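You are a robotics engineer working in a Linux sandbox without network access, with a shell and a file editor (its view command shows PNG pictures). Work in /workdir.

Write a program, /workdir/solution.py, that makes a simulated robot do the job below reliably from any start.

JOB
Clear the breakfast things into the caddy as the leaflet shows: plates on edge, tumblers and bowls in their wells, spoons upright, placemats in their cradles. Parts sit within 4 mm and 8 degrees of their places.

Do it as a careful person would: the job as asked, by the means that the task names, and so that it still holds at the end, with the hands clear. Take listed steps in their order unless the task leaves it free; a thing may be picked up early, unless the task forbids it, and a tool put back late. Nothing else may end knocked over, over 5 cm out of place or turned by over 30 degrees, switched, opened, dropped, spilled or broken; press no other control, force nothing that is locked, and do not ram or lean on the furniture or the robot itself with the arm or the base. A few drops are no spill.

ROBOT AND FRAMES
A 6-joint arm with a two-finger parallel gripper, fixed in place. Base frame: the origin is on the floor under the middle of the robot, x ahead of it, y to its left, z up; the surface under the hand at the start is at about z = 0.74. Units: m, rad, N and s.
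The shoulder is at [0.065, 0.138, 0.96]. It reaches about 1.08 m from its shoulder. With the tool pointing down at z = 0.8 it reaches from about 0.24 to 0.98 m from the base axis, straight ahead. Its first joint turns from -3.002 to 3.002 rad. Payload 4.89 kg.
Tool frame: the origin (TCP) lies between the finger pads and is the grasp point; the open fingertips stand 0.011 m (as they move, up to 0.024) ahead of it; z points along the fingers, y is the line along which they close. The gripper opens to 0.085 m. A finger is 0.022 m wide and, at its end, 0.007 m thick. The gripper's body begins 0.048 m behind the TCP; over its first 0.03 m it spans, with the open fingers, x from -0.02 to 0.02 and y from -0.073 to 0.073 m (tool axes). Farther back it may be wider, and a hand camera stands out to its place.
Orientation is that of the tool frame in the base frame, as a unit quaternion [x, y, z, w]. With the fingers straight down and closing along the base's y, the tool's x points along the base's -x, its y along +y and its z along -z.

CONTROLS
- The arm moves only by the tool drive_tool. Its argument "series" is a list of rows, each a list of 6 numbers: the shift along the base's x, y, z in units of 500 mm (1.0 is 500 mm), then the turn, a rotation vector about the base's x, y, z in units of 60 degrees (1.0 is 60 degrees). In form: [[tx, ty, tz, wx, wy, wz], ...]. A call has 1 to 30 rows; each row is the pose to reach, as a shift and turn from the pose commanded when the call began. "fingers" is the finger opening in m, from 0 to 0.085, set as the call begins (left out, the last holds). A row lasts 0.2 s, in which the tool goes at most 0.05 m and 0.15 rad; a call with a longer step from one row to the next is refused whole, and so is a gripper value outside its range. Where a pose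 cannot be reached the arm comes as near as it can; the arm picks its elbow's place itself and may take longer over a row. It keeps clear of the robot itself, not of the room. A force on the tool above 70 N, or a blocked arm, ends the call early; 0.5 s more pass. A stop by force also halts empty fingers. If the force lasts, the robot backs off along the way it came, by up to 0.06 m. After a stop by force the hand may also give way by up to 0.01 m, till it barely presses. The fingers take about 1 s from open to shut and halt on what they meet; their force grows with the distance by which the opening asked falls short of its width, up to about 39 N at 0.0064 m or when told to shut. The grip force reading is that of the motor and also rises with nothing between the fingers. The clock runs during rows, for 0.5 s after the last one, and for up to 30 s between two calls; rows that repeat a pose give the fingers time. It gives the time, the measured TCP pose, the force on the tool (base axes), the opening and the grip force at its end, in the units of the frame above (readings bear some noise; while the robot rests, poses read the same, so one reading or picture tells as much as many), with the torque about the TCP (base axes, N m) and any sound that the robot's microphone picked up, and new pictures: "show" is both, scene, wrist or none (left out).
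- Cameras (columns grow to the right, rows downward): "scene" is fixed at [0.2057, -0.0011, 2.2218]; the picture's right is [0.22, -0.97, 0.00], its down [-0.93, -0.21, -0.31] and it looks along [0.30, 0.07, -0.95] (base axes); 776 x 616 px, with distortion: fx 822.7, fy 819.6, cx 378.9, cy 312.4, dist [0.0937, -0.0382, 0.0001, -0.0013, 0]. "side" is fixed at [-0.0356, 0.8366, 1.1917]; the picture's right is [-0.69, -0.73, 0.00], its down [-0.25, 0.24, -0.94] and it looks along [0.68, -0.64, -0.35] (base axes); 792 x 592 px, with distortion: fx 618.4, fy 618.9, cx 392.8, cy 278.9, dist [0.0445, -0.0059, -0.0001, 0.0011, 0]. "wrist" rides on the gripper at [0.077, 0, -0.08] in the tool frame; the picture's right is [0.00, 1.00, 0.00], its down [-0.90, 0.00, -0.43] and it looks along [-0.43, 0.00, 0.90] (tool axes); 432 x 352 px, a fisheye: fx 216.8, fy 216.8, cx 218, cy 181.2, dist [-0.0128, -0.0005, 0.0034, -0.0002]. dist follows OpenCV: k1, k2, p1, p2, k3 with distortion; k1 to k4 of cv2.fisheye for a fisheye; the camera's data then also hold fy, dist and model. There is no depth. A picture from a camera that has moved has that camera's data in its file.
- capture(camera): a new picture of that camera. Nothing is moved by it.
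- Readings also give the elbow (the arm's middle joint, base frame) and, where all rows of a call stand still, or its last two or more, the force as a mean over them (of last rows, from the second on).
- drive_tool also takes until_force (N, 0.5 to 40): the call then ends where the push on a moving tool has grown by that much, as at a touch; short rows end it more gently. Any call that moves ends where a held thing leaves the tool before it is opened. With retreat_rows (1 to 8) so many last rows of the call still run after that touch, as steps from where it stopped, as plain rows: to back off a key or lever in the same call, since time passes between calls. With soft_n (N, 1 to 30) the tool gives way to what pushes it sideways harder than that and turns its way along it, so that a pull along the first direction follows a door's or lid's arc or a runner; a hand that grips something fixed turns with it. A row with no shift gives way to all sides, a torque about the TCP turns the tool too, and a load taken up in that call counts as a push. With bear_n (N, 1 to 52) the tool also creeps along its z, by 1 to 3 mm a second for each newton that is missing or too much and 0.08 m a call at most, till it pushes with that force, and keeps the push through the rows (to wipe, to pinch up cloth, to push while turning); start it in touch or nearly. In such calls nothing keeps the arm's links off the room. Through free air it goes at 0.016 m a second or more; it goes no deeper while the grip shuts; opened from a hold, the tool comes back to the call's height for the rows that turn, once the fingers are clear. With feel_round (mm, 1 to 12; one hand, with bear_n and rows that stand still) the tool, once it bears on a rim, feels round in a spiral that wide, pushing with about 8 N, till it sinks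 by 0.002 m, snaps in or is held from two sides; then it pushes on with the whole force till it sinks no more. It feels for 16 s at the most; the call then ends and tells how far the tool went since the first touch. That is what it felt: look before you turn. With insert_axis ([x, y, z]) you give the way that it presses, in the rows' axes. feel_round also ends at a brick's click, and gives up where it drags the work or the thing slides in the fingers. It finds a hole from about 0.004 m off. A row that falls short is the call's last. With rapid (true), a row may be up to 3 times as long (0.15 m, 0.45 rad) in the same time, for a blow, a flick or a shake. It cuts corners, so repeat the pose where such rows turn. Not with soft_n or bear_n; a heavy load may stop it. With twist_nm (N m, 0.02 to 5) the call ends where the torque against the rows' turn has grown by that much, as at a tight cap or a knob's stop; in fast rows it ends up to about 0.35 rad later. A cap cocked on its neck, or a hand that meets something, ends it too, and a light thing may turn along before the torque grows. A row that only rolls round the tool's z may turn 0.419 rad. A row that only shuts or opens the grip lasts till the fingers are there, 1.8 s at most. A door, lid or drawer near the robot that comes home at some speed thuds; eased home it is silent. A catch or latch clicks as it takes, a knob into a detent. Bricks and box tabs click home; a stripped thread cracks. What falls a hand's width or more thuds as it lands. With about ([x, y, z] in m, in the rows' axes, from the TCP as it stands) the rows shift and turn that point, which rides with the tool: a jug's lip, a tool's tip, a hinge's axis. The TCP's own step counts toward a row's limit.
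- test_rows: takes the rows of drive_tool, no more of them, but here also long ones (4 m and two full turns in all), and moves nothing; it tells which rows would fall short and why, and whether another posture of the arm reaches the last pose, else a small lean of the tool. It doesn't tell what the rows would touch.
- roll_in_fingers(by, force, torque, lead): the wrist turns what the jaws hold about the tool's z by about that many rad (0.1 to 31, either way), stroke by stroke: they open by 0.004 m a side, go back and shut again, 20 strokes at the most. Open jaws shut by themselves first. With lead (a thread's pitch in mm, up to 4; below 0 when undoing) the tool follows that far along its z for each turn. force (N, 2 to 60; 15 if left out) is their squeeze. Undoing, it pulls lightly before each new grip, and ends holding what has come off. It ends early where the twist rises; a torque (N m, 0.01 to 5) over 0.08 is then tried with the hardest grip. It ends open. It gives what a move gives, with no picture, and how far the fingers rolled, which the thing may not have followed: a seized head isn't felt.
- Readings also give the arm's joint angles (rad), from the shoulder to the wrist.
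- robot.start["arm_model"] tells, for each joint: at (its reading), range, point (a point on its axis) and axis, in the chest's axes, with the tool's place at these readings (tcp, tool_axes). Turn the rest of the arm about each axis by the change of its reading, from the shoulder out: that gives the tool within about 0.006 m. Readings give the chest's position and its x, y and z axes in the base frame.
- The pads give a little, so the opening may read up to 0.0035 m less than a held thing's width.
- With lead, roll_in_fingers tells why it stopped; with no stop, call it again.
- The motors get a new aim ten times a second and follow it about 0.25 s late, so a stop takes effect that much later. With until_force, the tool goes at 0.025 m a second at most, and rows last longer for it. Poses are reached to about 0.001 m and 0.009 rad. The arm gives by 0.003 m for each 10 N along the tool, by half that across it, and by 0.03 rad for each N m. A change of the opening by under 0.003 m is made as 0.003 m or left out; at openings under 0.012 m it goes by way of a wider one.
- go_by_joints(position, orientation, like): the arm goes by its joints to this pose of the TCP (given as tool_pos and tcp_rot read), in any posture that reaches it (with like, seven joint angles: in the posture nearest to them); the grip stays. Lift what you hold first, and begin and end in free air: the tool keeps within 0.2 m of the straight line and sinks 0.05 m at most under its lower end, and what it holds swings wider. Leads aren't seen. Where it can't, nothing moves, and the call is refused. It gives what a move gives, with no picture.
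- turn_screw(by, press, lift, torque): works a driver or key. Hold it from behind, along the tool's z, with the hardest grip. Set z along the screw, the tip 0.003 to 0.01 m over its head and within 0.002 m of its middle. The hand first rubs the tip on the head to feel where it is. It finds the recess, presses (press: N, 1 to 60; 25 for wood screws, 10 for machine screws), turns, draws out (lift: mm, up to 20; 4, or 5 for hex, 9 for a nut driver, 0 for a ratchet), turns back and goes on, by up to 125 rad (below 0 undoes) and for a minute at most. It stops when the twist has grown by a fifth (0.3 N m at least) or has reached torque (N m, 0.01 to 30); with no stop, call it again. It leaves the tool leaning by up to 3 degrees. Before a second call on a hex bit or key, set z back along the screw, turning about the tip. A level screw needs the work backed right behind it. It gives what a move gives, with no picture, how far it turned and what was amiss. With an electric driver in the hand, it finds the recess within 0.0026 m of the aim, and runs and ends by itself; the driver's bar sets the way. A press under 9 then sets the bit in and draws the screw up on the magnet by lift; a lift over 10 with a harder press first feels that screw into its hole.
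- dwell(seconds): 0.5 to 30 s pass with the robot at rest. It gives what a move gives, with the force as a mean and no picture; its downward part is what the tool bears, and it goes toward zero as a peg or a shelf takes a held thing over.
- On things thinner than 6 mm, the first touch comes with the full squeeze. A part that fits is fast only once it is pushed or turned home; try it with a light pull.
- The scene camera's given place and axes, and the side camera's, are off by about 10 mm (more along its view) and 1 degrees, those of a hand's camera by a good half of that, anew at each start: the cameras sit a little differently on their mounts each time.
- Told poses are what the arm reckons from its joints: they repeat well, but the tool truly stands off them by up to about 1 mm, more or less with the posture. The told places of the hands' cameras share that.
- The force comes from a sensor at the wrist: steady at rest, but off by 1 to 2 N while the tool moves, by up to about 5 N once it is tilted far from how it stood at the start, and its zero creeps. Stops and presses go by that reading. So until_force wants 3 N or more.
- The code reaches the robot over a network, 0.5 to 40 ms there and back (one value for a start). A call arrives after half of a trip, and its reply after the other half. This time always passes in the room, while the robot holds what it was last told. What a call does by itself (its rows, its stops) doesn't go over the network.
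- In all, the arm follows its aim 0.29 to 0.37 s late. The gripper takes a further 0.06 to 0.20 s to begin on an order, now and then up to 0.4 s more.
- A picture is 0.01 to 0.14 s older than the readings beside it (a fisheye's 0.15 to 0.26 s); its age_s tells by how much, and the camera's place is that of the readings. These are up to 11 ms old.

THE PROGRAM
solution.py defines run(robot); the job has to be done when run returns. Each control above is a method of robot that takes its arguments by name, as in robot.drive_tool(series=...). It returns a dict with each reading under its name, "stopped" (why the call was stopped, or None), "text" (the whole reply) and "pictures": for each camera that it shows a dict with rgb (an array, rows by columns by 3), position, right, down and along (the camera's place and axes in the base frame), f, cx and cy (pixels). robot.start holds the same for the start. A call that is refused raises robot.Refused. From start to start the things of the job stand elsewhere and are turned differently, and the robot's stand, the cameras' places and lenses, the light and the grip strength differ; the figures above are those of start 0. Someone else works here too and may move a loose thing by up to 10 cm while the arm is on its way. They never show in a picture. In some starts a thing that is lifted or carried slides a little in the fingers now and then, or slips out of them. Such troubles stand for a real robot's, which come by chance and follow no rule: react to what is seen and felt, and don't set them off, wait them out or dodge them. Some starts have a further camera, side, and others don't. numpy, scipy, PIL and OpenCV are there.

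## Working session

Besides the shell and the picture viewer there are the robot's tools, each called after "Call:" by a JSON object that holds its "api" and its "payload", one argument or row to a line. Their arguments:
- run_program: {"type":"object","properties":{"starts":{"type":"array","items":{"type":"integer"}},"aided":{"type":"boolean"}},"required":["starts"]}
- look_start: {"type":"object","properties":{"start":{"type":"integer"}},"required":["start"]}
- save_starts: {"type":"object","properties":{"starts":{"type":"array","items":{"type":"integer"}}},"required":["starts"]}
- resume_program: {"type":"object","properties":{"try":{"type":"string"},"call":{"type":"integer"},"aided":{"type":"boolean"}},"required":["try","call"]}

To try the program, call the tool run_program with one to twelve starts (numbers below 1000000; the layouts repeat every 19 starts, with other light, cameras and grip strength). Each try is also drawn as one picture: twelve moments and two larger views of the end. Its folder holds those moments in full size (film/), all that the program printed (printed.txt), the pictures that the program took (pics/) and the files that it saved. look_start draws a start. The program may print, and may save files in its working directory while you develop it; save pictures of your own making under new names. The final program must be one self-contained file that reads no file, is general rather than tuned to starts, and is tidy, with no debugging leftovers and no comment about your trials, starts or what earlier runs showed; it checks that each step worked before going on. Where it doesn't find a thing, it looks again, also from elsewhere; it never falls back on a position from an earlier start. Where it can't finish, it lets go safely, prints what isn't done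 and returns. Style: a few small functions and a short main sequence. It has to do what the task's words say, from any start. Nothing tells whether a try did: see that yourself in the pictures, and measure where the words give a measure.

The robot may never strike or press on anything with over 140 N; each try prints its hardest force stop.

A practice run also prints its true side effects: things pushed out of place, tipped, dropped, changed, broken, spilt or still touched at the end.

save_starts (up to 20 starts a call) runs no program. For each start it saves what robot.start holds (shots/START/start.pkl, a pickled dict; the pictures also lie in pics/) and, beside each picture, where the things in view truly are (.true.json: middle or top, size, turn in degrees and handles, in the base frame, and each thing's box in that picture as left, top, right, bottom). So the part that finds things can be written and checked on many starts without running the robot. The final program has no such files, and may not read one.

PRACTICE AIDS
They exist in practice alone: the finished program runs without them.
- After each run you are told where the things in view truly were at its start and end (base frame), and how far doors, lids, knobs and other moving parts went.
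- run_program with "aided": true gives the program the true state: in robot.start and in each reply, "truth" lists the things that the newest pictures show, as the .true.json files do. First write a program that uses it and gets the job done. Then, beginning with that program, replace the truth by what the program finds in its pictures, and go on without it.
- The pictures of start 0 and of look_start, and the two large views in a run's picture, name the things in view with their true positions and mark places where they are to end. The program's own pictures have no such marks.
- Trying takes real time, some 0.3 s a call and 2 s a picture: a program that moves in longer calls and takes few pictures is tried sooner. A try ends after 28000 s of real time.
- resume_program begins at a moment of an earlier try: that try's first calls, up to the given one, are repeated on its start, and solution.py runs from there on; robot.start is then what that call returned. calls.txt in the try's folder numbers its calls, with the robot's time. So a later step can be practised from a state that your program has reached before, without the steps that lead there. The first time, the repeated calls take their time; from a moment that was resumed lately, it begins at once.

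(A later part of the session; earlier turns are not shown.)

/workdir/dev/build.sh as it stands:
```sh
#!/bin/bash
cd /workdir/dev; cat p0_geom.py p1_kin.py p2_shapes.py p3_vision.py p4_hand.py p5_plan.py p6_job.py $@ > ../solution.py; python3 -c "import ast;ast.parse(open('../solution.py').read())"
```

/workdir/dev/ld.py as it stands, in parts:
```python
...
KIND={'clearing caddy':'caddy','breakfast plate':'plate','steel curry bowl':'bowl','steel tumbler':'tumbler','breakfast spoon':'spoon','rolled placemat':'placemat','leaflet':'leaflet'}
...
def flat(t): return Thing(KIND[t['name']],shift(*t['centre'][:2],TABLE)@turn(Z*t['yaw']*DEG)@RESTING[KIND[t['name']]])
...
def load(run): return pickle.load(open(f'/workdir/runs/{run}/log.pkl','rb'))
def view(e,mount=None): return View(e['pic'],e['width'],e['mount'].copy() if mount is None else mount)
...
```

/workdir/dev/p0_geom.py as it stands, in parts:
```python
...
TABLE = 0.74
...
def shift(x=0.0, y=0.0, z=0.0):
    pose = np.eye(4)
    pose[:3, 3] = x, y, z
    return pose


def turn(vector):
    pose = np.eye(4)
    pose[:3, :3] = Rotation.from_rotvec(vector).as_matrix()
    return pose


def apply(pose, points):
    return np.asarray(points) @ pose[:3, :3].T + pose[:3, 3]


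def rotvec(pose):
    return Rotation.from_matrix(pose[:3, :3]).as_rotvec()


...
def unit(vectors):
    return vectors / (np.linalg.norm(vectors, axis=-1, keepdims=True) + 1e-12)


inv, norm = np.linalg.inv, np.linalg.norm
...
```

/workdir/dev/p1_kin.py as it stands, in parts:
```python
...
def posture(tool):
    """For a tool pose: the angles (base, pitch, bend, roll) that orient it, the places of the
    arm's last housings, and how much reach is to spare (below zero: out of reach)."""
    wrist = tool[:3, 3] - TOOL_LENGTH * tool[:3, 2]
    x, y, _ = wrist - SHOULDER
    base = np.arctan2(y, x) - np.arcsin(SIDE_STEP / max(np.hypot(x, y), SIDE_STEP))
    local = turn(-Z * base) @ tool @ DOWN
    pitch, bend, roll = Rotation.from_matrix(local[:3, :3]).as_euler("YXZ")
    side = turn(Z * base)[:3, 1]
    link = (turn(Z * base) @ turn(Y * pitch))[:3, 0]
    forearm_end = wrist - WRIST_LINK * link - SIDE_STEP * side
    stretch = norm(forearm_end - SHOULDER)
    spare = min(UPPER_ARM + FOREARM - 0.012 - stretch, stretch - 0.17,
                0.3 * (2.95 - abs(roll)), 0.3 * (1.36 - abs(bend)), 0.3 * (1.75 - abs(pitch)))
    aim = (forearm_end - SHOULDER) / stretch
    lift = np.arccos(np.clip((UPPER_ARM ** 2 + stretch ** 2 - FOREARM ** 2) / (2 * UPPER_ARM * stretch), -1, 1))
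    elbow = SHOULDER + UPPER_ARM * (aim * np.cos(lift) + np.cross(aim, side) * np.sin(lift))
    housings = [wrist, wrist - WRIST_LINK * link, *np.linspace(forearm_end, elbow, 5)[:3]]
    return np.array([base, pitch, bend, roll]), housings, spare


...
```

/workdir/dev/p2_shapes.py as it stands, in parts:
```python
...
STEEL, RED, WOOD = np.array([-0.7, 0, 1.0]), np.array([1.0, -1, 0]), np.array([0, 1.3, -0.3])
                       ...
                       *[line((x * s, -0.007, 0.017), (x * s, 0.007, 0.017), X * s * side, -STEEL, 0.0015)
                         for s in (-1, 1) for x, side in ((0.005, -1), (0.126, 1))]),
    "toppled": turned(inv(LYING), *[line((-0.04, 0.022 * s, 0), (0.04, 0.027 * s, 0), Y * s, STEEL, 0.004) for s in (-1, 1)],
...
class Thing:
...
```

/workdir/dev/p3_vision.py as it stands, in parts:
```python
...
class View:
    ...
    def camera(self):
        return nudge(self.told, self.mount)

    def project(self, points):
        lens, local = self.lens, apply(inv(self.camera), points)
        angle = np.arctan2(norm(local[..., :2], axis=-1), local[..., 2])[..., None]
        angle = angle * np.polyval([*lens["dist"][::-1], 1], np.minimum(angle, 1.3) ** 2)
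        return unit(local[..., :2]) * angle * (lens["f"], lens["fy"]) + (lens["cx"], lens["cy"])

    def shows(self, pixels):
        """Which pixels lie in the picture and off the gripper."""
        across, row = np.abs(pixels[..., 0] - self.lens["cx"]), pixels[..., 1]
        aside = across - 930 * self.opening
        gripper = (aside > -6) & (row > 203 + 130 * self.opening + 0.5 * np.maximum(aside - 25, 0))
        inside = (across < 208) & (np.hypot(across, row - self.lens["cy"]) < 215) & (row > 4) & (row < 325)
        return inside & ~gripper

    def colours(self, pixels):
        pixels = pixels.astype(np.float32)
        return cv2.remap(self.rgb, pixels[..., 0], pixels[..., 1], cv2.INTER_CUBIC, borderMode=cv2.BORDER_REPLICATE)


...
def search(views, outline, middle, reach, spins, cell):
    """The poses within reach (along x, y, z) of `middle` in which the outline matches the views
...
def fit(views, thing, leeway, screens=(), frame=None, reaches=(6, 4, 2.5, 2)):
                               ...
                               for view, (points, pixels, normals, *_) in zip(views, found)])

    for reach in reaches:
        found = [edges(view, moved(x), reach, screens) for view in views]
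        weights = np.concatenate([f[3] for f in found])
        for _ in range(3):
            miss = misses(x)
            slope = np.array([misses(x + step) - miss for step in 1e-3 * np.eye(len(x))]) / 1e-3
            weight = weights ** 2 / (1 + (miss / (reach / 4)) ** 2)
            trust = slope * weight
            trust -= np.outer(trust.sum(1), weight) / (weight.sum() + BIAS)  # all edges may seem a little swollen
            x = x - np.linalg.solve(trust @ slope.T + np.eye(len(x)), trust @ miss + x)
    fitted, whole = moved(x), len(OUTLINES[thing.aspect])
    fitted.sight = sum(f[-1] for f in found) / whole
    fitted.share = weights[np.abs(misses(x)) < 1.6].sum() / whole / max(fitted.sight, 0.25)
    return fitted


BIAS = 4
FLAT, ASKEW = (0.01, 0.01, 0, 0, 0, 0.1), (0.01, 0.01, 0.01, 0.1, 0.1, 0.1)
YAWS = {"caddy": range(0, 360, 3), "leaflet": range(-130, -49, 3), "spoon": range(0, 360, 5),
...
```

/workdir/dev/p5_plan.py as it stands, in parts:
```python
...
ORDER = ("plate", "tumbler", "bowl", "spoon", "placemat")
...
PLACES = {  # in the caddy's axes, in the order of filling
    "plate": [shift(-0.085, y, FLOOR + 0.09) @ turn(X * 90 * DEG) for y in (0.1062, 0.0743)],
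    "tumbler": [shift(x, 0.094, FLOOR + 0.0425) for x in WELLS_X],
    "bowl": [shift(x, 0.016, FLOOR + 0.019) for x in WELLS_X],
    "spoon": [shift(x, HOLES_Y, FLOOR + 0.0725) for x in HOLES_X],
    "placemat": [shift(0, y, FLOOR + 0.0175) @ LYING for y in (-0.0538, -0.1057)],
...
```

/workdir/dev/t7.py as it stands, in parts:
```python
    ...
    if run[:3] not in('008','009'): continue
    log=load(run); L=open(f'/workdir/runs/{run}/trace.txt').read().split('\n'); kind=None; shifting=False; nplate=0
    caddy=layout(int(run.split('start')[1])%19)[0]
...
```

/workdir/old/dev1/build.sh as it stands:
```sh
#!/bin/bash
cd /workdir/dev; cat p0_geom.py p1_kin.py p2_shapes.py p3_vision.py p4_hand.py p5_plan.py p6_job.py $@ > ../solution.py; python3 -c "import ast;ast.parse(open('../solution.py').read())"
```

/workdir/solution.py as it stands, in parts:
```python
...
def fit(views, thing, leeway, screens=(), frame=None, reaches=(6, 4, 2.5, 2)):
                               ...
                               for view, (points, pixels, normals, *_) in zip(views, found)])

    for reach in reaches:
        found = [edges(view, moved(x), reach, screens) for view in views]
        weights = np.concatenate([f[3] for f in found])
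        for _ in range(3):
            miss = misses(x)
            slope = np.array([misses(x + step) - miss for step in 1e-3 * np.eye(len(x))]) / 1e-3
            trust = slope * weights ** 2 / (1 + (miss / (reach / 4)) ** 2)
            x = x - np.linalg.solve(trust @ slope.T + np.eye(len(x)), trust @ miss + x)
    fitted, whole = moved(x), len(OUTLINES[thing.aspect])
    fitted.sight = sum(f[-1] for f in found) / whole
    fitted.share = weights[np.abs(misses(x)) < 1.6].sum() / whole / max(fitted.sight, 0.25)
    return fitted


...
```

View /workdir/v/a.png

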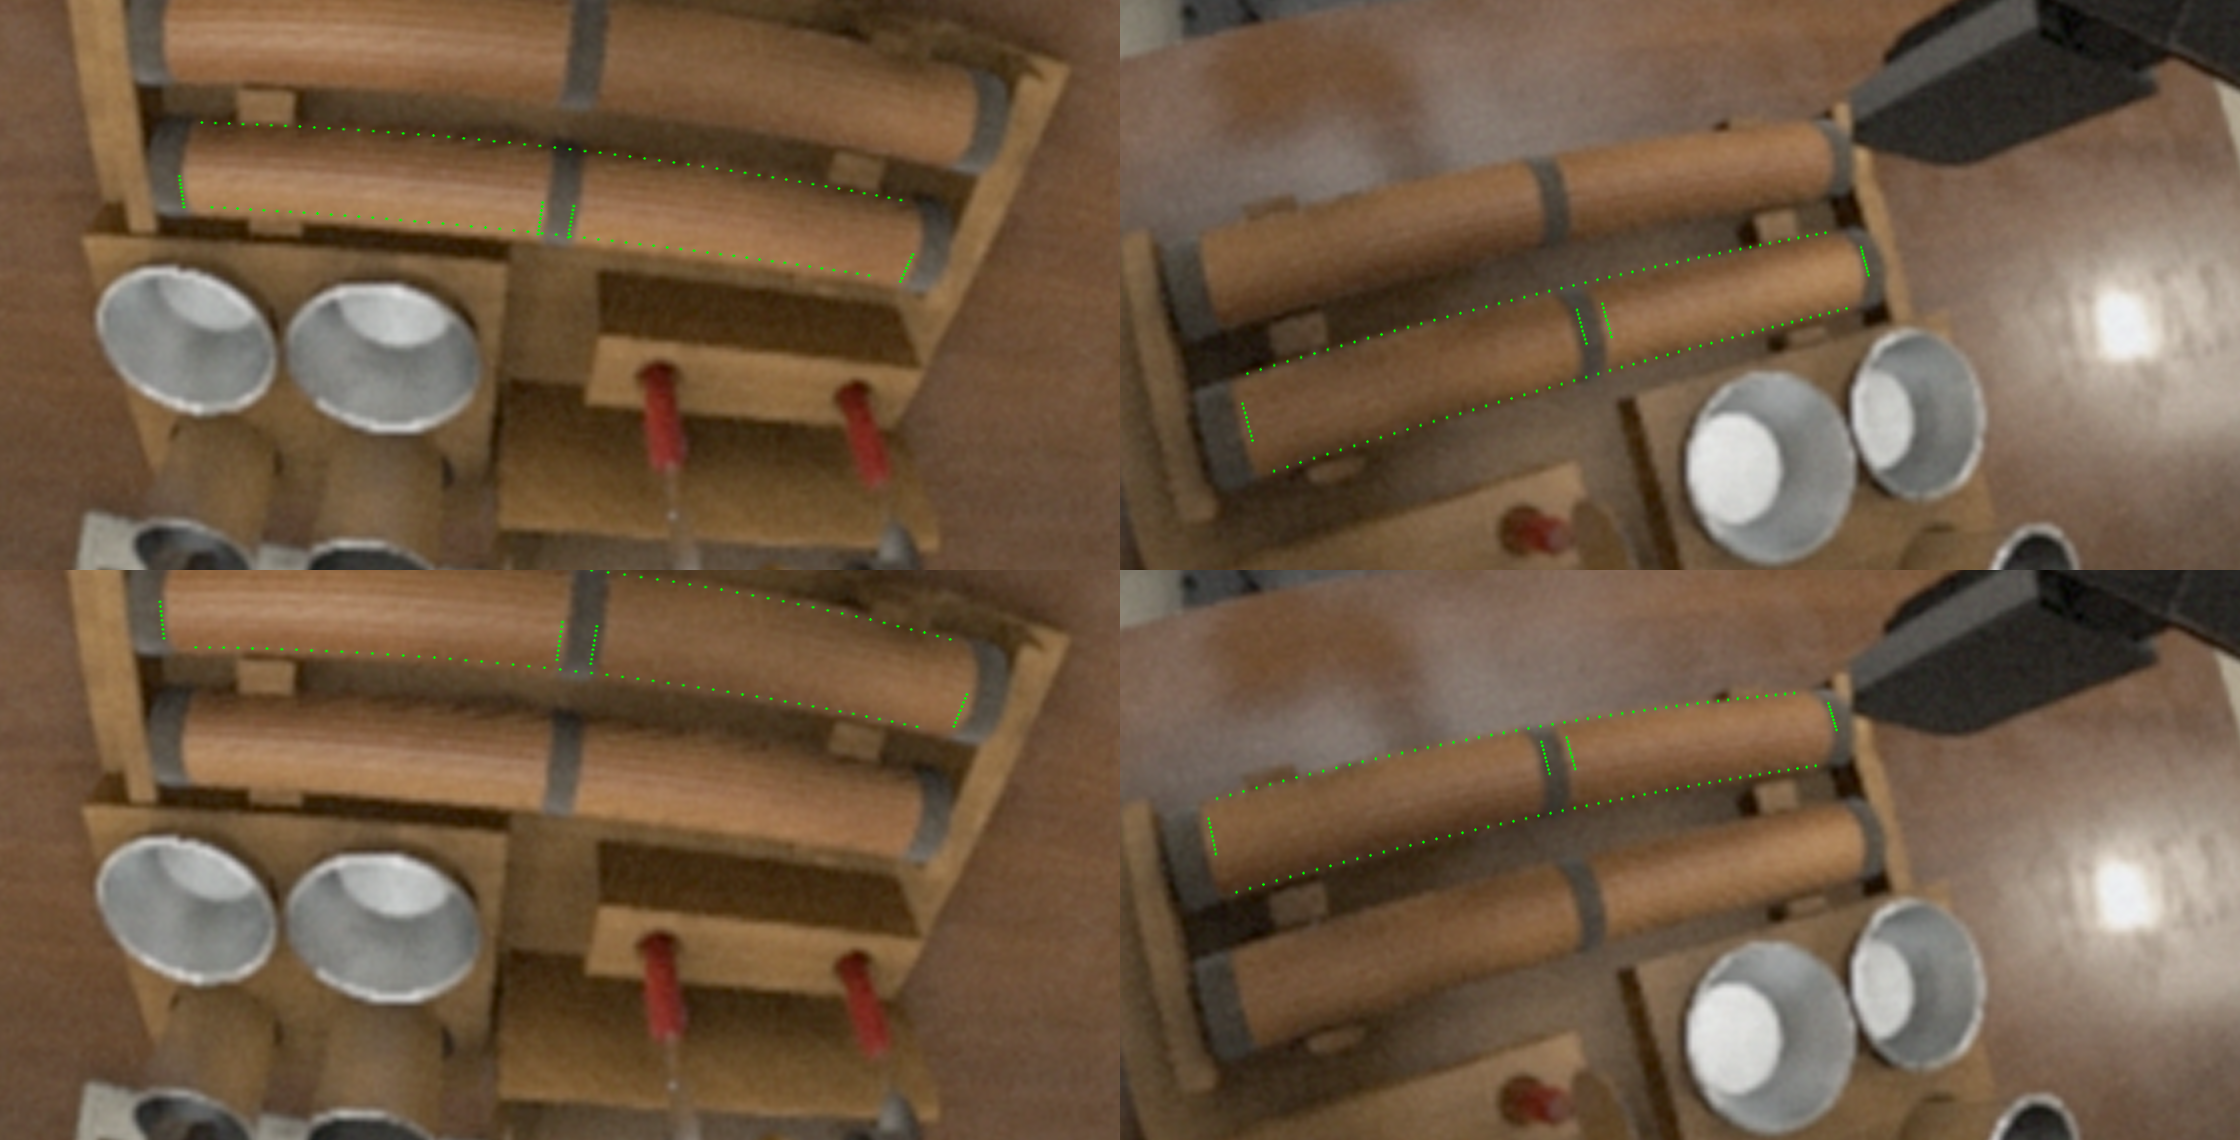

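```bash
cd /workdir/dev; cat > /tmp/q.py <<'E'
exec(open('/workdir/dev/ld.py').read())
R=[]
for run in ('010_start14','008_start0','008_start1','008_start5','009_start12','009_start7','009_start8'):
  log=load(run); m=log[-1]['mount']
  for e in log[6:][::2 if len(log)>100 else 1]:
    v=view(e,m)
    for t in e['truth'] or []:
        if 'placemat' not in t['name'] or t['centre'][2]>.76: continue
        g=flat(t); eye=apply(inv(g.pose),v.camera[:3,3])
        if norm(eye)>.36 or abs(eye[1])>.6*abs(eye[0]): continue
        zs=np.arange(-.15,.15,.0002); P=apply(g.pose,np.c_[np.tile(unit(eye[:2])*.0175,(len(zs),1)),zs]); px=v.project(P)
        c=v.colours(px[None])[0]; lv=np.log(c)@STEEL; ok=v.shows(px); r=[]
        for z0,sg in ((-.127,-1),(-.0045,1),(.0045,-1),(.127,1)):
            w=(np.abs(zs-z0)<.0055)
            if not ok[w].all(): r.append(np.nan); continue
            d=np.maximum(np.gradient(lv)[w]*sg,0)**3; r.append(1000*(d@zs[w])/d.sum())
        R.append([*r,1000*eye[2],-1000*eye[0]])
R=np.array(R); print(len(R),np.nanmedian(R,0),np.nanstd(R,0)); print('band',np.nanmedian(R[:,2]-R[:,1])/2,'ends',np.nanmedian(R[:,3]-R[:,0])/2)
print(R[~np.isnan(R[:,1])][::4].round(1))
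E
python3 /tmp/q.py
```

```text
65 [-128.48   -4.14    4.61  127.47  -71.67  161.38] [ 1.29  1.03  1.06  1.22 98.26 79.56]
band 4.49274461581091 ends 127.99007270863946
[[   nan   -3.8    5.1    nan   -2.9  151. ]
 [-128.6   -4.6    3.6  128.4   44.3  320.7]
 [   nan   -2.6    6.   128.4  -95.1  137.6]
 [-129.    -4.5    4.4  127.5 -180.4  263.7]
 [-130.7   -3.9    3.4  129.2  106.8  320.9]
 [-129.2   -3.     5.5  127.7  -47.3  321.1]
 [   nan   -4.3    5.9  127.1  -57.7  162.4]
 [   nan   -4.3    5.4  126.8  -76.6  161.4]
 [-127.7   -5.5    4.8  125.7  -15.8  215.9]
 [   nan   -6.1    3.1    nan  -84.    99.7]
 [   nan   -4.1    3.6    nan  -76.7   95.5]
 [   nan   -5.3    4.     nan  -82.6   90.3]
 [   nan   -4.7    3.     nan  -74.1   89.9]
 [   nan   -3.5    5.1  128.5  -11.6  266.2]]
```

```bash
cd /workdir/dev; python3 - <<'E'
s=open('p3_vision.py').read()
s=s.replace('''            weight = weights ** 2 / (1 + (miss / (reach / 4)) ** 2)
            trust = slope * weight
            trust -= np.outer(trust.sum(1), weight) / (weight.sum() + BIAS)  # all edges may seem a little swollen
''','''            trust = slope * weights ** 2 / (1 + (miss / (reach / 4)) ** 2)
''').replace("BIAS = 4\n","")
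open('p3_vision.py','w').write(s)
s=open('p2_shapes.py').read()
s=s.replace("((0.005, -1), (0.126, 1))","((0.0045, -1), (0.128, 1))")
open('p2_shapes.py','w').write(s)
E
./build.sh harness.py
cat > sm.py <<'E'
# summary of runs: final true offsets in the caddy's axes, from the last pictures
exec(open('/workdir/dev/ld.py').read())
import sys
for run in sorted(sum((glob.glob(f'/workdir/runs/{a}*') for a in sys.argv[1:]),[])):
    log=load(os.path.basename(run)); T=open(run+'/trace.txt').read(); K=[Thing(k,p) for k,p in log[-1]['known']]
    c=[t for e in log for t in e['truth'] or [] if 'caddy' in t['name']][-1]; C=shift(*c['centre'][:2],TABLE)@turn(rotvec(K[0].pose)); o=''
    seen=[t for e in log[-4:] for t in e['truth'] or []]
    for kind in ORDER:
        for p in PLACES[kind]:
            d=[apply(inv(C),t['centre'])-p[:3,3] for t in seen if KIND[t['name']]==kind]
            d=1000*min(d,key=norm) if d else np.full(3,99); o+=' %s(%.0f,%.0f,%.0f)'%(kind[:2] if kind!='placemat' else 'ma',*d)
    print(os.path.basename(run),o,'| moves',T.count('== '),'looks',T.count('Looking'),'notdone',T.count('Not done'),T.split('END')[-1].strip())
E
```

```text
(no output)
```

Call:
{"api": "run_program", "payload": {
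  "starts": [3,4,30,32,19,28],
  "aided": true
}}

```text
start 3: the program ran to its end; ended at 1012 s after 461 calls; force stops 0; side effects: none; picture: runs/011_start3/film.png
truly, at the start (base frame, m): clearing caddy middle [0.723, 0.024, 0.784], turned -91.0 degrees; breakfast plate middle [0.657, 0.325, 0.75], turned -83.0 degrees; steel curry bowl middle [0.825, 0.315, 0.759], turned -34.0 degrees; steel tumbler middle [0.916, 0.191, 0.782], turned -162.0 degrees; breakfast spoon middle [1.023, 0.259, 0.746], turned 105.0 degrees; rolled placemat middle [0.805, 0.513, 0.757], turned -6.0 degrees; breakfast plate middle [0.675, -0.285, 0.75], turned -20.0 degrees; steel curry bowl middle [0.839, -0.214, 0.759], turned -86.0 degrees; steel tumbler middle [0.841, -0.371, 0.782], turned -104.0 degrees; breakfast spoon middle [0.933, -0.259, 0.746], turned -110.0 degrees; rolled placemat middle [0.755, -0.482, 0.757], turned 14.0 degrees
truly, at the end (base frame, m): clearing caddy middle [0.721, 0.018, 0.784], turned -90.0 degrees; breakfast plate middle [0.831, 0.103, 0.841], turned -98.0 degrees; steel curry bowl middle [0.737, -0.119, 0.771], turned -31.0 degrees; steel tumbler middle [0.815, -0.04, 0.794], turned 145.0 degrees; breakfast spoon middle [0.729, 0.143, 0.824], turned 8.0 degrees; rolled placemat middle [0.614, 0.016, 0.77], turned -90.0 degrees; breakfast plate middle [0.798, 0.103, 0.841], turned 89.0 degrees; steel curry bowl middle [0.737, -0.04, 0.771], turned -110.0 degrees; steel tumbler middle [0.815, -0.119, 0.794], turned -110.0 degrees; breakfast spoon middle [0.729, 0.062, 0.824], turned 3.0 degrees; rolled placemat middle [0.667, 0.019, 0.77], turned 90.0 degrees; leaflet middle [1.103, -0.152, 0.873], turned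 -85.0 degrees
{'Looking again: the fingers missed the spoon': 1, 'Looking again: the placemat has been moved': 1, 'Looking again: the spoon has been moved': 2, 'Looking again: the spoon did not stay where it was put': 1}

start 4: the program ran to its end; ended at 1065 s after 482 calls; force stops 0; side effects: none; picture: runs/011_start4/film.png
truly, at the start (base frame, m): clearing caddy middle [0.71, 0.182, 0.784], turned -90.0 degrees; breakfast plate middle [0.636, 0.469, 0.75], turned -89.0 degrees; steel curry bowl middle [0.95, 0.258, 0.759], turned 8.0 degrees; steel tumbler middle [0.607, 0.711, 0.782], turned 129.0 degrees; breakfast spoon middle [0.955, 0.448, 0.746], turned 71.0 degrees; rolled placemat middle [0.648, 0.622, 0.757], turned 1.0 degrees; breakfast plate middle [0.625, -0.135, 0.75], turned -20.0 degrees; steel curry bowl middle [0.795, -0.088, 0.759], turned -88.0 degrees; steel tumbler middle [0.784, -0.199, 0.782], turned -95.0 degrees; breakfast spoon middle [0.881, -0.133, 0.746], turned -92.0 degrees; rolled placemat middle [0.708, -0.312, 0.757], turned 4.0 degrees
truly, at the end (base frame, m): clearing caddy middle [0.709, 0.187, 0.784], turned -91.0 degrees; breakfast plate middle [0.82, 0.269, 0.841], turned 92.0 degrees; steel curry bowl middle [0.723, 0.049, 0.771], turned -16.0 degrees; steel tumbler middle [0.801, 0.049, 0.794], turned 128.0 degrees; breakfast spoon middle [0.718, 0.311, 0.824], turned 7.0 degrees; rolled placemat middle [0.658, 0.188, 0.769], turned 89.0 degrees; breakfast plate middle [0.788, 0.271, 0.841], turned 85.0 degrees; steel curry bowl middle [0.724, 0.129, 0.771], turned -88.0 degrees; steel tumbler middle [0.803, 0.127, 0.794], turned -102.0 degrees; breakfast spoon middle [0.716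, 0.231, 0.824], turned -11.0 degrees; rolled placemat middle [0.604, 0.19, 0.769], turned 89.0 degrees; leaflet middle [1.057, -0.067, 0.873], turned -86.0 degrees
{'Looking again: the bowl has been moved': 1, 'Looking again: stopped in row 26: the held thing left the tool; the commanded pose is now': 1, 'Looking again: the fingers missed the bowl': 1, 'Looking again: the fingers landed on the spoon': 1, 'Looking again: the placemat does not go in': 1, 'Looking again: stopped in row 22: the held thing left the tool; the commanded pose is now': 1, 'Looking again: stopped in row 3: the held thing left the tool; the commanded pose is now t': 1}

start 30: the program ran to its end; ended at 814 s after 367 calls; force stops 0; side effects: none; picture: runs/011_start30/film.png
truly, at the start (base frame, m): clearing caddy middle [0.492, 0.082, 0.784], turned 88.0 degrees; breakfast plate middle [0.447, 0.383, 0.75], turned -91.0 degrees; steel curry bowl middle [0.864, 0.373, 0.759], turned -126.0 degrees; steel tumbler middle [0.601, 0.369, 0.782], turned -94.0 degrees; breakfast spoon middle [0.757, 0.298, 0.746], turned 95.0 degrees; rolled placemat middle [0.551, 0.54, 0.757], turned -6.0 degrees; breakfast plate middle [0.466, -0.216, 0.75], turned -6.0 degrees; steel curry bowl middle [0.634, -0.164, 0.759], turned -97.0 degrees; steel tumbler middle [0.636, -0.302, 0.782], turned -87.0 degrees; breakfast spoon middle [0.715, -0.217, 0.746], turned -88.0 degrees; rolled placemat middle [0.496, -0.421, 0.757], turned 19.0 degrees
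truly, at the end (base frame, m): clearing caddy middle [0.492, 0.082, 0.784], turned 88.0 degrees; breakfast plate middle [0.412, 0.0, 0.841], turned -90.0 degrees; steel curry bowl middle [0.482, 0.219, 0.771], turned -76.0 degrees; steel tumbler middle [0.399, 0.144, 0.794], turned -105.0 degrees; breakfast spoon middle [0.482, 0.038, 0.824], turned -171.0 degrees; rolled placemat middle [0.545, 0.081, 0.769], turned -92.0 degrees; breakfast plate middle [0.38, -0.001, 0.841], turned -86.0 degrees; steel curry bowl middle [0.478, 0.138, 0.771], turned -103.0 degrees; steel tumbler middle [0.402, 0.221, 0.794], turned -93.0 degrees; breakfast spoon middle [0.479, -0.043, 0.824], turned -176.0 degrees; rolled placemat middle [0.599, 0.079, 0.769], turned 88.0 degrees; leaflet middle [0.884, -0.047, 0.873], turned -99.0 degrees
{'Looking again: the fingers missed the plate': 1, 'Looking again: stopped in row 24: the held thing left the tool; the commanded pose is now': 1, 'Looking again: the spoon does not go in': 1, "Looking again: the fingers missed the spoon's bowl": 1}

start 32: the program ran to its end; ended at 1447 s after 642 calls; force stops 0; side effects: none; picture: runs/011_start32/film.png
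truly, at the start (base frame, m): clearing caddy middle [0.758, 0.07, 0.784], turned -90.0 degrees; breakfast plate middle [0.681, 0.365, 0.75], turned -5.0 degrees; steel curry bowl middle [0.958, 0.169, 0.759], turned 167.0 degrees; steel tumbler middle [0.838, 0.352, 0.782], turned -114.0 degrees; breakfast spoon middle [0.95, 0.364, 0.746], turned 123.0 degrees; rolled placemat middle [0.831, 0.529, 0.757], turned 12.0 degrees; breakfast plate middle [0.675, -0.235, 0.75], turned -20.0 degrees; steel curry bowl middle [0.841, -0.213, 0.759], turned -91.0 degrees; steel tumbler middle [0.846, -0.325, 0.782], turned -91.0 degrees; breakfast spoon middle [0.949, -0.204, 0.746], turned -84.0 degrees; rolled placemat middle [0.769, -0.406, 0.757], turned -2.0 degrees
truly, at the end (base frame, m): clearing caddy middle [0.757, 0.07, 0.784], turned -90.0 degrees; breakfast plate middle [0.867, 0.154, 0.841], turned -91.0 degrees; steel curry bowl middle [0.958, 0.169, 0.759], turned 167.0 degrees; steel tumbler middle [0.851, -0.066, 0.794], turned -113.0 degrees; breakfast spoon middle [0.765, 0.115, 0.824], turned 9.0 degrees; rolled placemat middle [0.704, 0.07, 0.769], turned 90.0 degrees; breakfast plate middle [0.835, 0.154, 0.841], turned 91.0 degrees; steel curry bowl middle [0.774, 0.013, 0.771], turned -89.0 degrees; steel tumbler middle [0.852, 0.012, 0.794], turned -87.0 degrees; breakfast spoon middle [0.767, 0.195, 0.824], turned 66.0 degrees; rolled placemat middle [0.652, 0.069, 0.769], turned -90.0 degrees; leaflet middle [1.1, -0.105, 0.873], turned -93.0 degrees
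{'Looking again: the fingers landed on something': 10, 'Looking again: the fingers missed the spoon': 2, 'Looking again: the spoon did not stay where it was put': 1, 'Looking again: the spoon does not go in': 2, "Looking again: the fingers missed the spoon's bowl": 1, 'Looking again: the placemat does not go in': 1, 'Not done: a bowl is not in its place': 1}

start 19: the program ran to its end; ended at 545 s after 245 calls; force stops 0; side effects: none; picture: runs/011_start19/film.png
truly, at the start (base frame, m): clearing caddy middle [0.636, 0.168, 0.784], turned 175.0 degrees; breakfast plate middle [0.582, 0.428, 0.75], turned -86.0 degrees; steel curry bowl middle [0.924, 0.411, 0.759], turned 92.0 degrees; steel tumbler middle [0.727, 0.485, 0.782], turned -95.0 degrees; breakfast spoon middle [0.838, 0.447, 0.746], turned 76.0 degrees; rolled placemat middle [0.709, 0.597, 0.757], turned -6.0 degrees; breakfast plate middle [0.551, -0.155, 0.75], turned -119.0 degrees; steel curry bowl middle [0.734, -0.141, 0.759], turned -106.0 degrees; steel tumbler middle [0.816, -0.04, 0.782], turned -40.0 degrees; breakfast spoon middle [0.836, -0.219, 0.746], turned -101.0 degrees; rolled placemat middle [0.628, -0.357, 0.757], turned 10.0 degrees
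truly, at the end (base frame, m): clearing caddy middle [0.636, 0.168, 0.784], turned 175.0 degrees; breakfast plate middle [0.715, 0.084, 0.841], turned -178.0 degrees; steel curry bowl middle [0.499, 0.165, 0.771], turned 40.0 degrees; steel tumbler middle [0.493, 0.086, 0.794], turned -101.0 degrees; breakfast spoon middle [0.761, 0.149, 0.824], turned -87.0 degrees; rolled placemat middle [0.642, 0.22, 0.769], turned -5.0 degrees; breakfast plate middle [0.712, 0.052, 0.841], turned -173.0 degrees; steel curry bowl middle [0.577, 0.157, 0.771], turned -113.0 degrees; steel tumbler middle [0.571, 0.079, 0.794], turned -42.0 degrees; breakfast spoon middle [0.68, 0.158, 0.824], turned -85.0 degrees; rolled placemat middle [0.646, 0.273, 0.769], turned -4.0 degrees; leaflet middle [0.998, 0.002, 0.873], turned -85.0 degrees
{}

start 28: the program ran to its end; ended at 742 s after 343 calls; force stops 1, the hardest at 70 N; side effects: none; picture: runs/011_start28/film.png
truly, at the start (base frame, m): clearing caddy middle [0.52, -0.022, 0.784], turned -87.0 degrees; breakfast plate middle [0.457, 0.274, 0.75], turned -90.0 degrees; steel curry bowl middle [0.608, 0.231, 0.759], turned -92.0 degrees; steel tumbler middle [0.458, 0.515, 0.782], turned -30.0 degrees; breakfast spoon middle [0.782, 0.23, 0.746], turned 105.0 degrees; rolled placemat middle [0.562, 0.406, 0.757], turned 1.0 degrees; breakfast plate middle [0.442, -0.337, 0.75], turned 173.0 degrees; steel curry bowl middle [0.634, -0.298, 0.759], turned -89.0 degrees; steel tumbler middle [0.521, -0.569, 0.782], turned -9.0 degrees; breakfast spoon middle [0.715, -0.343, 0.746], turned -82.0 degrees; rolled placemat middle [0.533, -0.49, 0.757], turned -2.0 degrees
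truly, at the end (base frame, m): clearing caddy middle [0.519, -0.026, 0.784], turned -87.0 degrees; breakfast plate middle [0.624, 0.062, 0.841], turned -88.0 degrees; steel curry bowl middle [0.54, -0.161, 0.771], turned -93.0 degrees; steel tumbler middle [0.621, -0.158, 0.794], turned -21.0 degrees; breakfast spoon middle [0.52, 0.1, 0.824], turned 9.0 degrees; rolled placemat middle [0.467, -0.028, 0.769], turned 93.0 degrees; breakfast plate middle [0.592, 0.065, 0.841], turned 97.0 degrees; steel curry bowl middle [0.538, -0.083, 0.771], turned -89.0 degrees; steel tumbler middle [0.617, -0.079, 0.794], turned -3.0 degrees; breakfast spoon middle [0.524, 0.02, 0.824], turned 14.0 degrees; rolled placemat middle [0.412, -0.032, 0.769], turned -87.0 degrees; leaflet middle [0.866, -0.246, 0.873], turned -91.0 degrees
{'Looking again: the plate has slipped out': 1, 'Looking again: stopped in row 23: the held thing left the tool; the commanded pose is now': 1}
```

```bash
cd /workdir/dev; cat > ev.py <<'E'
# trace with true displacements; context round setbacks
exec(open('/workdir/dev/ld.py').read())
import sys
run=sys.argv[1]; B=int(os.environ.get('B',4)); log=load(run); L=open(f'/workdir/runs/{run}/trace.txt').read().split('\n'); out=[]; last=None; pic=0
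for l in L:
    m=re.search(r'\[pic (\d+) call (\d+)',l)
    if m:
        pic=int(m.group(1)); call=m.group(2); c=[t for t in log[pic]['truth'] or [] if 'caddy' in t['name']]
        if c:
            if last is not None and norm(np.subtract(c[0]['centre'],last))>.0016: out.append(f'CADDY MOVED by pic {pic} {1000*np.subtract(c[0]["centre"],last)}')
            last=c[0]['centre']
        continue
    if 'force on the tool changed' in l: l=re.sub(r'stopped in row.*F=','touch F=',l)
    if l.startswith('  fit update') and not os.environ.get('U') or l.startswith('  fit check ') and float(re.search(r'share (\S+)',l).group(1))>.4: continue
    out.append((f'p{pic}c{call}' if l.startswith('  fit') else '')+l[:int(os.environ.get('W',135))])
keep=set()
for i,l in enumerate(out):
    if l.startswith(('Look','CADDY','Not','Trace')) or 'DROP' in l or 'force above' in l or 'out of reach' in l:
        keep|=set(range(max(0,i-B),i+1)); keep|={max([j for j in range(i) if out[j].startswith('==')],default=0)}
    if l.startswith('  cand') and i>12 and os.environ.get('C'): keep.add(i)
for i in sorted(keep): print(out[i])
E
for r in 3 4; do echo "#### $r"; python3 ev.py 011_start$r; done
```

```text
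#### 3
  cand spoon 0.79(0.74 s2.2 [1.022 0.258 0.746] t89) 0.65(0.60 s2.9 [ 0.932 -0.259  0.746] t89) 0.60(0.55 s2.5 [ 0.951 -0.201  0.746] t
  cand placemat 0.65(0.60 s2.7 [ 0.751 -0.483  0.758] t89) 0.56(0.51 s2.6 [0.8   0.513 0.757] t89) 0.56(0.51 s2.6 [ 0.735 -0.487  0.758
== spoon from [1.022 0.258 0.746] to [0.93  0.33  0.746] opening 0.045  t=47 cpu=13
p10c28  fit grasp spoon n1 share 0.86 sight 0.98 moved [-0.1  1.4 -0. ] 0.1deg err [ 1.1 -0.6  0. ]
Looking again: the fingers missed the spoon
  misfit 68.40 [-273.6  105.4  -78.3]
== plate from [0.658 0.325 0.75 ] to [0.831 0.108 0.842] opening 0.016  t=138 cpu=18
p19c64  fit grasp plate n1 share 0.92 sight 0.77 moved [-0.9 -0.1  0. ] 0.0deg err [ 0.3 -0.3  0. ]
p19c64  fit check placemat n1 share 0.09 sight 0.44 moved [ 3.  -0.6  0. ] 1.4deg err [-0.8 -8.6 -0.5]
Looking again: the placemat has been moved
== tumbler from [ 0.84  -0.371  0.783] to [ 0.815 -0.114  0.794] opening 0.078  t=361 cpu=27
p42c164  fit grasp tumbler n1 share 1.00 sight 1.00 moved [0.9 0.2 0. ] 2.2deg err [ 0.5 -0.  -0.5]
p43c169  fit check_grip tumbler n1 share 1.00 sight 0.50 moved [ 0.2 -0.3 -0.2] 0.3deg err [ 0.6 -0.3 -0.2]
p44c171  fit check_grip tumbler n1 share 0.99 sight 0.50 moved [-0.1 -0.   0. ] 0.1deg err [ 0.3 -0.5 -0.3]
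p44c171  fit check spoon n1 share 0.08 sight 0.67 moved [-0.6  9.7 -0. ] 1.7deg err [ 2.  -9.6  0. ]
Looking again: the spoon has been moved
== bowl from [0.825 0.315 0.759] to [ 0.737 -0.113  0.771] opening 0.085  t=493 cpu=39
p57c223  fit grasp bowl n1 share 0.98 sight 1.00 moved [0.1 0.9 0. ] 0.0deg err [ 0.2 -1.   0. ]
p58c228  fit check_grip bowl n1 share 1.00 sight 0.65 moved [ 0.5 -0.2 -1.1] 0.2deg err [ 0.3 -0.4  0. ]
p59c232  fit check_grip bowl n1 share 0.98 sight 0.65 moved [ 0.  -0.1 -0.1] 0.3deg err [-0.  -0.2 -0.1]
p59c232  fit check spoon n1 share 0.23 sight 0.44 moved [-1.4 -0.8  0. ] 1.2deg err [1.3 0.1 0. ]
Looking again: the spoon has been moved
== spoon from [0.738 0.156 0.824] to [0.732 0.148 0.824] opening 0.022  t=646 cpu=46
p72c288  fit grasp spoon n1 share 0.61 sight 0.59 moved [ 0.5  1.2 -0. ] 0.0deg err [-5.8 -9.2 -0.3]
p73c293  fit check_grip spoon n1 share 0.33 sight 0.44 moved [-0.2  0.1  2.6] 0.2deg err [-5.8 -8.6 -1.3]
    [call 295] touch F=[-1.6, 5.1, 2.9] w=0.0119
  feel short 4.3 deliver
CADDY MOVED by pic 74 [-3. -6.  0.]
== spoon from [ 0.931 -0.24   0.746] to [0.731 0.068 0.824] opening 0.022  t=722 cpu=49
p86c358  fit check_grip spoon n1 share 0.82 sight 0.47 moved [ 0.  -0.   2.2] 0.1deg err [-0.3 -0.3  0.7]
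    [call 360] touch F=[0.4, 0.6, -0.6] w=0.0119
  feel short 1.8 deliver
p87c363  fit transfer spoon n1 share 0.65 sight 0.56 moved [11.7 -4.6 -0. ] 0.1deg err [-14.7  -0.9   0.7]
Looking again: the spoon did not stay where it was put
#### 4
== plate from [0.636 0.469 0.75 ] to [0.816 0.268 0.842] opening 0.016  t=87 cpu=14
p14c45  fit grasp plate n1 share 1.00 sight 0.77 moved [-1.2  1.   0. ] 0.0deg err [ 1.1 -1.3  0. ]
p15c50  fit check_grip plate n1 share 0.98 sight 0.61 moved [-0.2  0.  -2.8] 0.8deg err [-0.9  0.4  1.1]
p16c53  fit check_grip plate n1 share 0.79 sight 0.61 moved [-1.6  0.1 -0. ] 0.7deg err [-0.9  0.1  1.1]
p16c53  fit check bowl n1 share 0.07 sight 1.00 moved [ 5.7 -0.4  0. ] 0.0deg err [-5.5  1.   0. ]
Looking again: the bowl has been moved
== plate from [0.634 0.47  0.75 ] to [0.816 0.267 0.842] opening 0.016  t=162 cpu=22
p21c73  fit grasp plate n1 share 1.00 sight 0.78 moved [ 0.5 -0.3  0. ] 1.3deg err [ 0. -0.  0.]
p22c78  fit check_grip plate n1 share 0.98 sight 0.61 moved [-0.1 -0.2 -2.1] 1.1deg err [ 0.6 -0.7  0.7]
    [call 79] stopped in row 26: the held thing left the tool; the commanded pose is F=[-0.9, -0.9, -0.1] w=0.0
Looking again: stopped in row 26: the held thing left the tool; the commanded pose is now the measured one
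p55c206  fit transfer bowl n1 share 1.00 sight 1.00 moved [-0.3 -0.  -0. ] 1.3deg err [ 0.4 -1.   0.2]
  misfit 0.07 [ 0.  -0.3 -0. ]
== bowl from [0.95  0.266 0.768] to [0.727 0.046 0.771] opening 0.085  t=484 cpu=46
p56c211  fit grasp bowl n1 share 0.34 sight 1.00 moved [-1.   0.5  0. ] 0.2deg err [ 3.  -2.7 -8.7]
Looking again: the fingers missed the bowl
== spoon from [0.72  0.313 0.824] to [0.717 0.306 0.824] opening 0.022  t=597 cpu=50
p69c271  fit transfer spoon n1 share 0.67 sight 0.57 moved [ 2.8  4.7 -0. ] 0.0deg err [-4.8 -7.4  0.7]
  misfit 1.18 [-4.7  2.8 -0. ]
    [call 276] touch F=[0.0, -0.7, -0.7] w=0.0255
  feel short 28.9 square
Looking again: the fingers landed on the spoon
== placemat from [0.62  0.622 0.757] to [0.657 0.182 0.769] opening 0.055  t=736 cpu=53
  feel short 17.4 deliver
p85c355  fit check_grip placemat n1 share 0.21 sight 0.73 moved [-0.1 -0.3 -0. ] 0.1deg err [ 0.7 25.  -3.1]
    [call 357] touch F=[-0.8, -0.9, 0.3] w=0.0348
  feel short 17.1 deliver
Looking again: the placemat does not go in
== placemat from [0.645 0.622 0.758] to [0.657 0.182 0.769] opening 0.055  t=835 cpu=60
p89c376  fit grasp placemat n1 share 0.91 sight 0.93 moved [0.9 0.  0. ] 0.2deg err [-0.2 -0.6  0.5]
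p90c381  fit check_grip placemat n1 share 0.84 sight 0.73 moved [ 0.2  0.8 -0.2] 0.4deg err [ 0.  -0.8  0.2]
    [call 382] stopped in row 22: the held thing left the tool; the commanded pose is F=[-0.5, 0.3, -0.9] w=0.0
Looking again: stopped in row 22: the held thing left the tool; the commanded pose is now the measured one
== placemat from [ 0.71  -0.311  0.758] to [0.605 0.182 0.769] opening 0.055  t=934 cpu=67
p100c422  fit check_grip placemat n1 share 0.85 sight 0.68 moved [-0.8  0.8 -0.1] 0.1deg err [ 0.3 -1.  -1.5]
p101c425  fit check_grip placemat n1 share 0.42 sight 0.63 moved [ 0.6 -4.3 -0.8] 1.0deg err [  0.4   7.1 -11.9]
    [call 427] touch F=[-1.3, -4.1, 0.1] w=0.0328
  feel short 18.8 deliver
CADDY MOVED by pic 102 [-1.  2.  0.]
p105c441  fit check_grip placemat n1 share 0.38 sight 0.65 moved [ 1.   0.  -0.8] 0.3deg err [  0.1   7.8 -14.1]
    [call 443] touch F=[-2.4, -1.2, 8.8] w=0.0
  feel short 27.9 deliver
    [call 444] stopped in row 3: the held thing left the tool; the commanded pose is  F=[-0.3, 0.1, -0.4] w=0.0
Looking again: stopped in row 3: the held thing left the tool; the commanded pose is now the measured one
CADDY MOVED by pic 106 [-1.  3.  0.]
```

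```bash
cd /workdir/dev; for r in 30 28; do echo "#### $r"; python3 ev.py 011_start$r; done; echo "### 32"; B=3 python3 ev.py 011_start32 | awk '!s[substr($0,1,45)]++' | head -70
```

```text
#### 30
p19c54  fit transfer plate n1 share 0.46 sight 0.34 moved [ 0.2 -1.4  0. ] 0.1deg err [-0.5 -0.  -0.8]
  misfit 0.64 [-1.4 -0.3  0. ]
== plate from [0.446 0.383 0.75 ] to [ 0.415 -0.001  0.842] opening 0.016  t=121 cpu=15
p20c59  fit grasp plate n1 share 1.00 sight 0.79 moved [-1.   1.7 -0. ] 0.8deg err [ 1.8 -1.3  0. ]
Looking again: the fingers missed the plate
== spoon from [ 0.691 -0.271  0.746] to [ 0.48  -0.042  0.824] opening 0.022  t=409 cpu=37
p49c183  fit grasp spoon n1 share 0.92 sight 0.90 moved [-0.5 -2.1  0. ] 0.2deg err [-0.2  0.6  0. ]
p50c188  fit check_grip spoon n1 share 0.90 sight 0.48 moved [ 0.1 -0.3  0. ] 0.1deg err [-0.4  0.6 -1.3]
    [call 189] stopped in row 24: the held thing left the tool; the commanded pose is F=[0.7, -0.1, -0.5] w=0.0
Looking again: stopped in row 24: the held thing left the tool; the commanded pose is now the measured one
== spoon from [ 0.472 -0.05   0.824] to [ 0.481 -0.042  0.824] opening 0.022  t=508 cpu=45
  feel short 44.0 deliver
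p66c250  fit check_grip spoon n1 share 0.84 sight 0.47 moved [-0.   0.   0.2] 0.0deg err [ 9.   9.  -1.8]
    [call 252] touch F=[3.4, -1.6, -3.9] w=0.0117
  feel short 44.3 deliver
Looking again: the spoon does not go in
  cand spoon 0.59(0.54 s2.2 [ 0.48  -0.042  0.824] t0) 0.42(0.94 s0.6 [0.753 0.296 0.746] t89) 0.26(0.21 s1.6 [ 0.345 -0.461  0.746] t8
Looking again: the fingers missed the spoon's bowl
#### 28
p13c42  fit transfer plate n1 share 0.61 sight 0.36 moved [ 0.  -1.1  0. ] 0.0deg err [ 1.1 -0.3 -0.8]
  misfit 0.49 [ 1.1 -0.   0. ]
== plate from [ 0.441 -0.336  0.75 ] to [0.59  0.067 0.842] opening 0.016  t=97 cpu=12
p14c47  fit grasp plate n1 share 0.88 sight 0.77 moved [ 1.7 -0.8 -0. ] 1.4deg err [-0.8 -0.   0. ]
Looking again: the plate has slipped out
== spoon from [0.782 0.229 0.746] to [0.522 0.103 0.824] opening 0.022  t=341 cpu=29
    [call 160] stops so far: 1, the hardest at 70 N F=[0.3, 0.4, 0.7] w=0.0122
p40c161  fit check_grip spoon n1 share 0.92 sight 0.45 moved [-0.5  0.5 -0. ] 0.4deg err [ 0.9  0.2 -0.4]
    [call 162] stops so far: 1, the hardest at 70 N | stopped in row 23: the held thing left the tool; the commanded pose is F=[-0.2, -
    [call 163] stops so far: 1, the hardest at 70 N F=[-0.3, -0.6, 0.0] w=0.0
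Looking again: stopped in row 23: the held thing left the tool; the commanded pose is now the measured one
== spoon from [0.526 0.108 0.824] to [0.521 0.103 0.824] opening 0.022  t=443 cpu=38
    [call 204] stops so far: 1, the hardest at 70 N | touch F=[-3.1, -1.0, 1.5] w=0.0122
  feel short 3.4 deliver
    [call 205] stops so far: 1, the hardest at 70 N F=[-2.7, -2.0, 1.7] w=0.0205
    [call 206] stops so far: 1, the hardest at 70 N F=[-2.7, -1.2, 0.8] w=0.0205
CADDY MOVED by pic 51 [-1. -4.  0.]
### 32
== bowl from [0.957 0.168 0.759] to [ 0.774 -0.066  0.771] opening 0.085  t=252 cpu=21
p30c117  fit grasp bowl n1 share 0.95 sight 1.00 moved [ 0.3 -0.4 -0. ] 3.8deg err [0.5 1.  0. ]
    [call 119] touch F=[0.5, 0.8, 0.5] w=0.0828
  feel short 13.5 grasp
Looking again: the fingers landed on something
== spoon from [0.949 0.364 0.746] to [0.9   0.42  0.746] opening 0.045  t=296 cpu=28
p35c136  fit grasp spoon n1 share 0.94 sight 0.78 moved [ 0.9  0.3 -0. ] 0.5deg err [ 0.3  0.2 -0. ]
Looking again: the fingers missed the spoon
== spoon from [0.95  0.349 0.746] to [0.9   0.39  0.746] opening 0.045  t=352 cpu=37
p39c154  fit grasp spoon n1 share 0.65 sight 1.00 moved [-0.4 -0.5 -0. ] 2.6deg err [1.  0.2 0. ]
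    [call 156] touch F=[-0.2, 1.3, 2.3] w=0.0449
  feel short 8.4 grasp
== spoon from [0.951 0.347 0.746] to [0.9   0.33  0.746] opening 0.045  t=403 cpu=40
p44c172  fit grasp spoon n1 share 0.68 sight 1.00 moved [-0.1 -0.5 -0. ] 2.7deg err [0.7 1.1 0. ]
    [call 174] touch F=[-0.3, 2.1, 3.1] w=0.0449
  feel short 7.9 grasp
== spoon from [0.954 0.347 0.746] to [0.9   0.39  0.746] opening 0.045  t=449 cpu=43
p49c190  fit grasp spoon n1 share 0.61 sight 1.00 moved [-0.8 -0.8 -0. ] 1.8deg err [0.5 0.7 0. ]
    [call 192] touch F=[-1.2, 1.8, 3.5] w=0.0452
  feel short 10.1 grasp
p52c204  fit grasp spoon n1 share 0.54 sight 1.00 moved [-0.4 -0.6 -0. ] 1.8deg err [1. 1. 0.]
    [call 206] touch F=[-0.4, 1.7, 1.6] w=0.0452
  feel short 10.0 grasp
== spoon from [0.955 0.346 0.746] to [0.93  0.33  0.746] opening 0.045  t=515 cpu=47
p55c218  fit grasp spoon n1 share 0.59 sight 1.00 moved [-0.2 -0.6 -0. ] 1.6deg err [1.2 0.4 0. ]
    [call 220] touch F=[-0.5, 1.0, 2.4] w=0.0452
  feel short 8.8 grasp
== spoon from [0.956 0.345 0.746] to [0.93  0.33  0.746] opening 0.045  t=546 cpu=49
p58c232  fit grasp spoon n1 share 0.60 sight 1.00 moved [-0.1 -0.2 -0. ] 1.8deg err [ 1.6 -0.2  0. ]
    [call 234] touch F=[-0.6, 1.5, 1.3] w=0.0452
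  feel short 8.5 grasp
== spoon from [0.959 0.345 0.746] to [0.93  0.33  0.746] opening 0.045  t=586 cpu=51
p62c248  fit grasp spoon n1 share 0.57 sight 1.00 moved [-1.7 -0.5 -0. ] 1.0deg err [1.5 1.  0. ]
    [call 250] touch F=[-0.9, 1.7, 1.8] w=0.0452
  feel short 9.2 grasp
== spoon from [0.959 0.344 0.746] to [0.93  0.33  0.746] opening 0.045  t=630 cpu=53
p66c264  fit grasp spoon n1 share 0.65 sight 1.00 moved [-0.9 -0.6 -0. ] 1.0deg err [0.6 0.3 0. ]
    [call 266] touch F=[-0.9, 2.0, 1.5] w=0.0452
p71c282  fit grasp spoon n1 share 0.57 sight 1.00 moved [-0.3 -0.6 -0. ] 1.9deg err [0.1 0.5 0. ]
    [call 284] touch F=[-0.3, 1.6, 0.9] w=0.0452
== spoon from [0.96  0.343 0.746] to [0.93  0.36  0.746] opening 0.045  t=718 cpu=57
p76c300  fit grasp spoon n1 share 0.60 sight 1.00 moved [-0.6 -0.6 -0. ] 1.7deg err [1.2 0.6 0. ]
== spoon from [0.955 0.336 0.746] to [0.9   0.33  0.746] opening 0.045  t=766 cpu=60
    [call 328] touch F=[-0.2, 1.5, 2.1] w=0.012
  feel short 2.5 deliver
p84c331  fit transfer spoon n1 share 0.30 sight 1.00 moved [ 5.8 -1.2 -0. ] 6.0deg err [ 8.2 -3.8  0. ]
Looking again: the spoon did not stay where it was put
== spoon from [0.769 0.121 0.824] to [0.765 0.114 0.824] opening 0.022  t=876 cpu=68
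p100c391  fit check_grip spoon n1 share 0.83 sight 0.43 moved [-0.1  0.1 -0. ] 0.1deg err [ -6.6 -11.   -1.9]
    [call 393] touch F=[-0.7, 2.0, 1.9] w=0.012
  feel short 44.1 deliver
Looking again: the spoon does not go in
  cand spoon 0.84(0.79 s2.4 [ 0.948 -0.202  0.746] t89) 0.73(0.68 s2.4 [ 0.942 -0.142  0.746] t89) 0.60(0.55 s2.8 [0.764 0.114 0.824] t
Looking again: the fingers missed the spoon's bowl
== placemat from [0.829 0.529 0.757] to [0.704 0.07  0.769] opening 0.055  t=1017 cpu=79
  feel short 16.2 deliver
    [call 474] touch F=[-0.5, 1.9, 2.1] w=0.0348
  feel short 15.3 transfer
Looking again: the placemat does not go in
== spoon from [0.769 0.188 0.824] to [0.765 0.194 0.824] opening 0.022  t=1303 cpu=97
p148c597  fit check_grip spoon n1 share 0.85 sight 0.42 moved [-0.1 -0.1  0.2] 0.3deg err [-6.5 11.2 -2.9]
    [call 599] touch F=[-0.2, 0.1, 1.3] w=0.012
  feel short 44.6 deliver
  cand spoon 0.64(0.59 s2.4 [0.765 0.114 0.824] t0) 0.62(0.57 s2.8 [0.764 0.193 0.824] t0) 0.34(0.39 s1.8 [0.751 0.174 0.762] t154) 0.3
Not done: a bowl is not in its place
```

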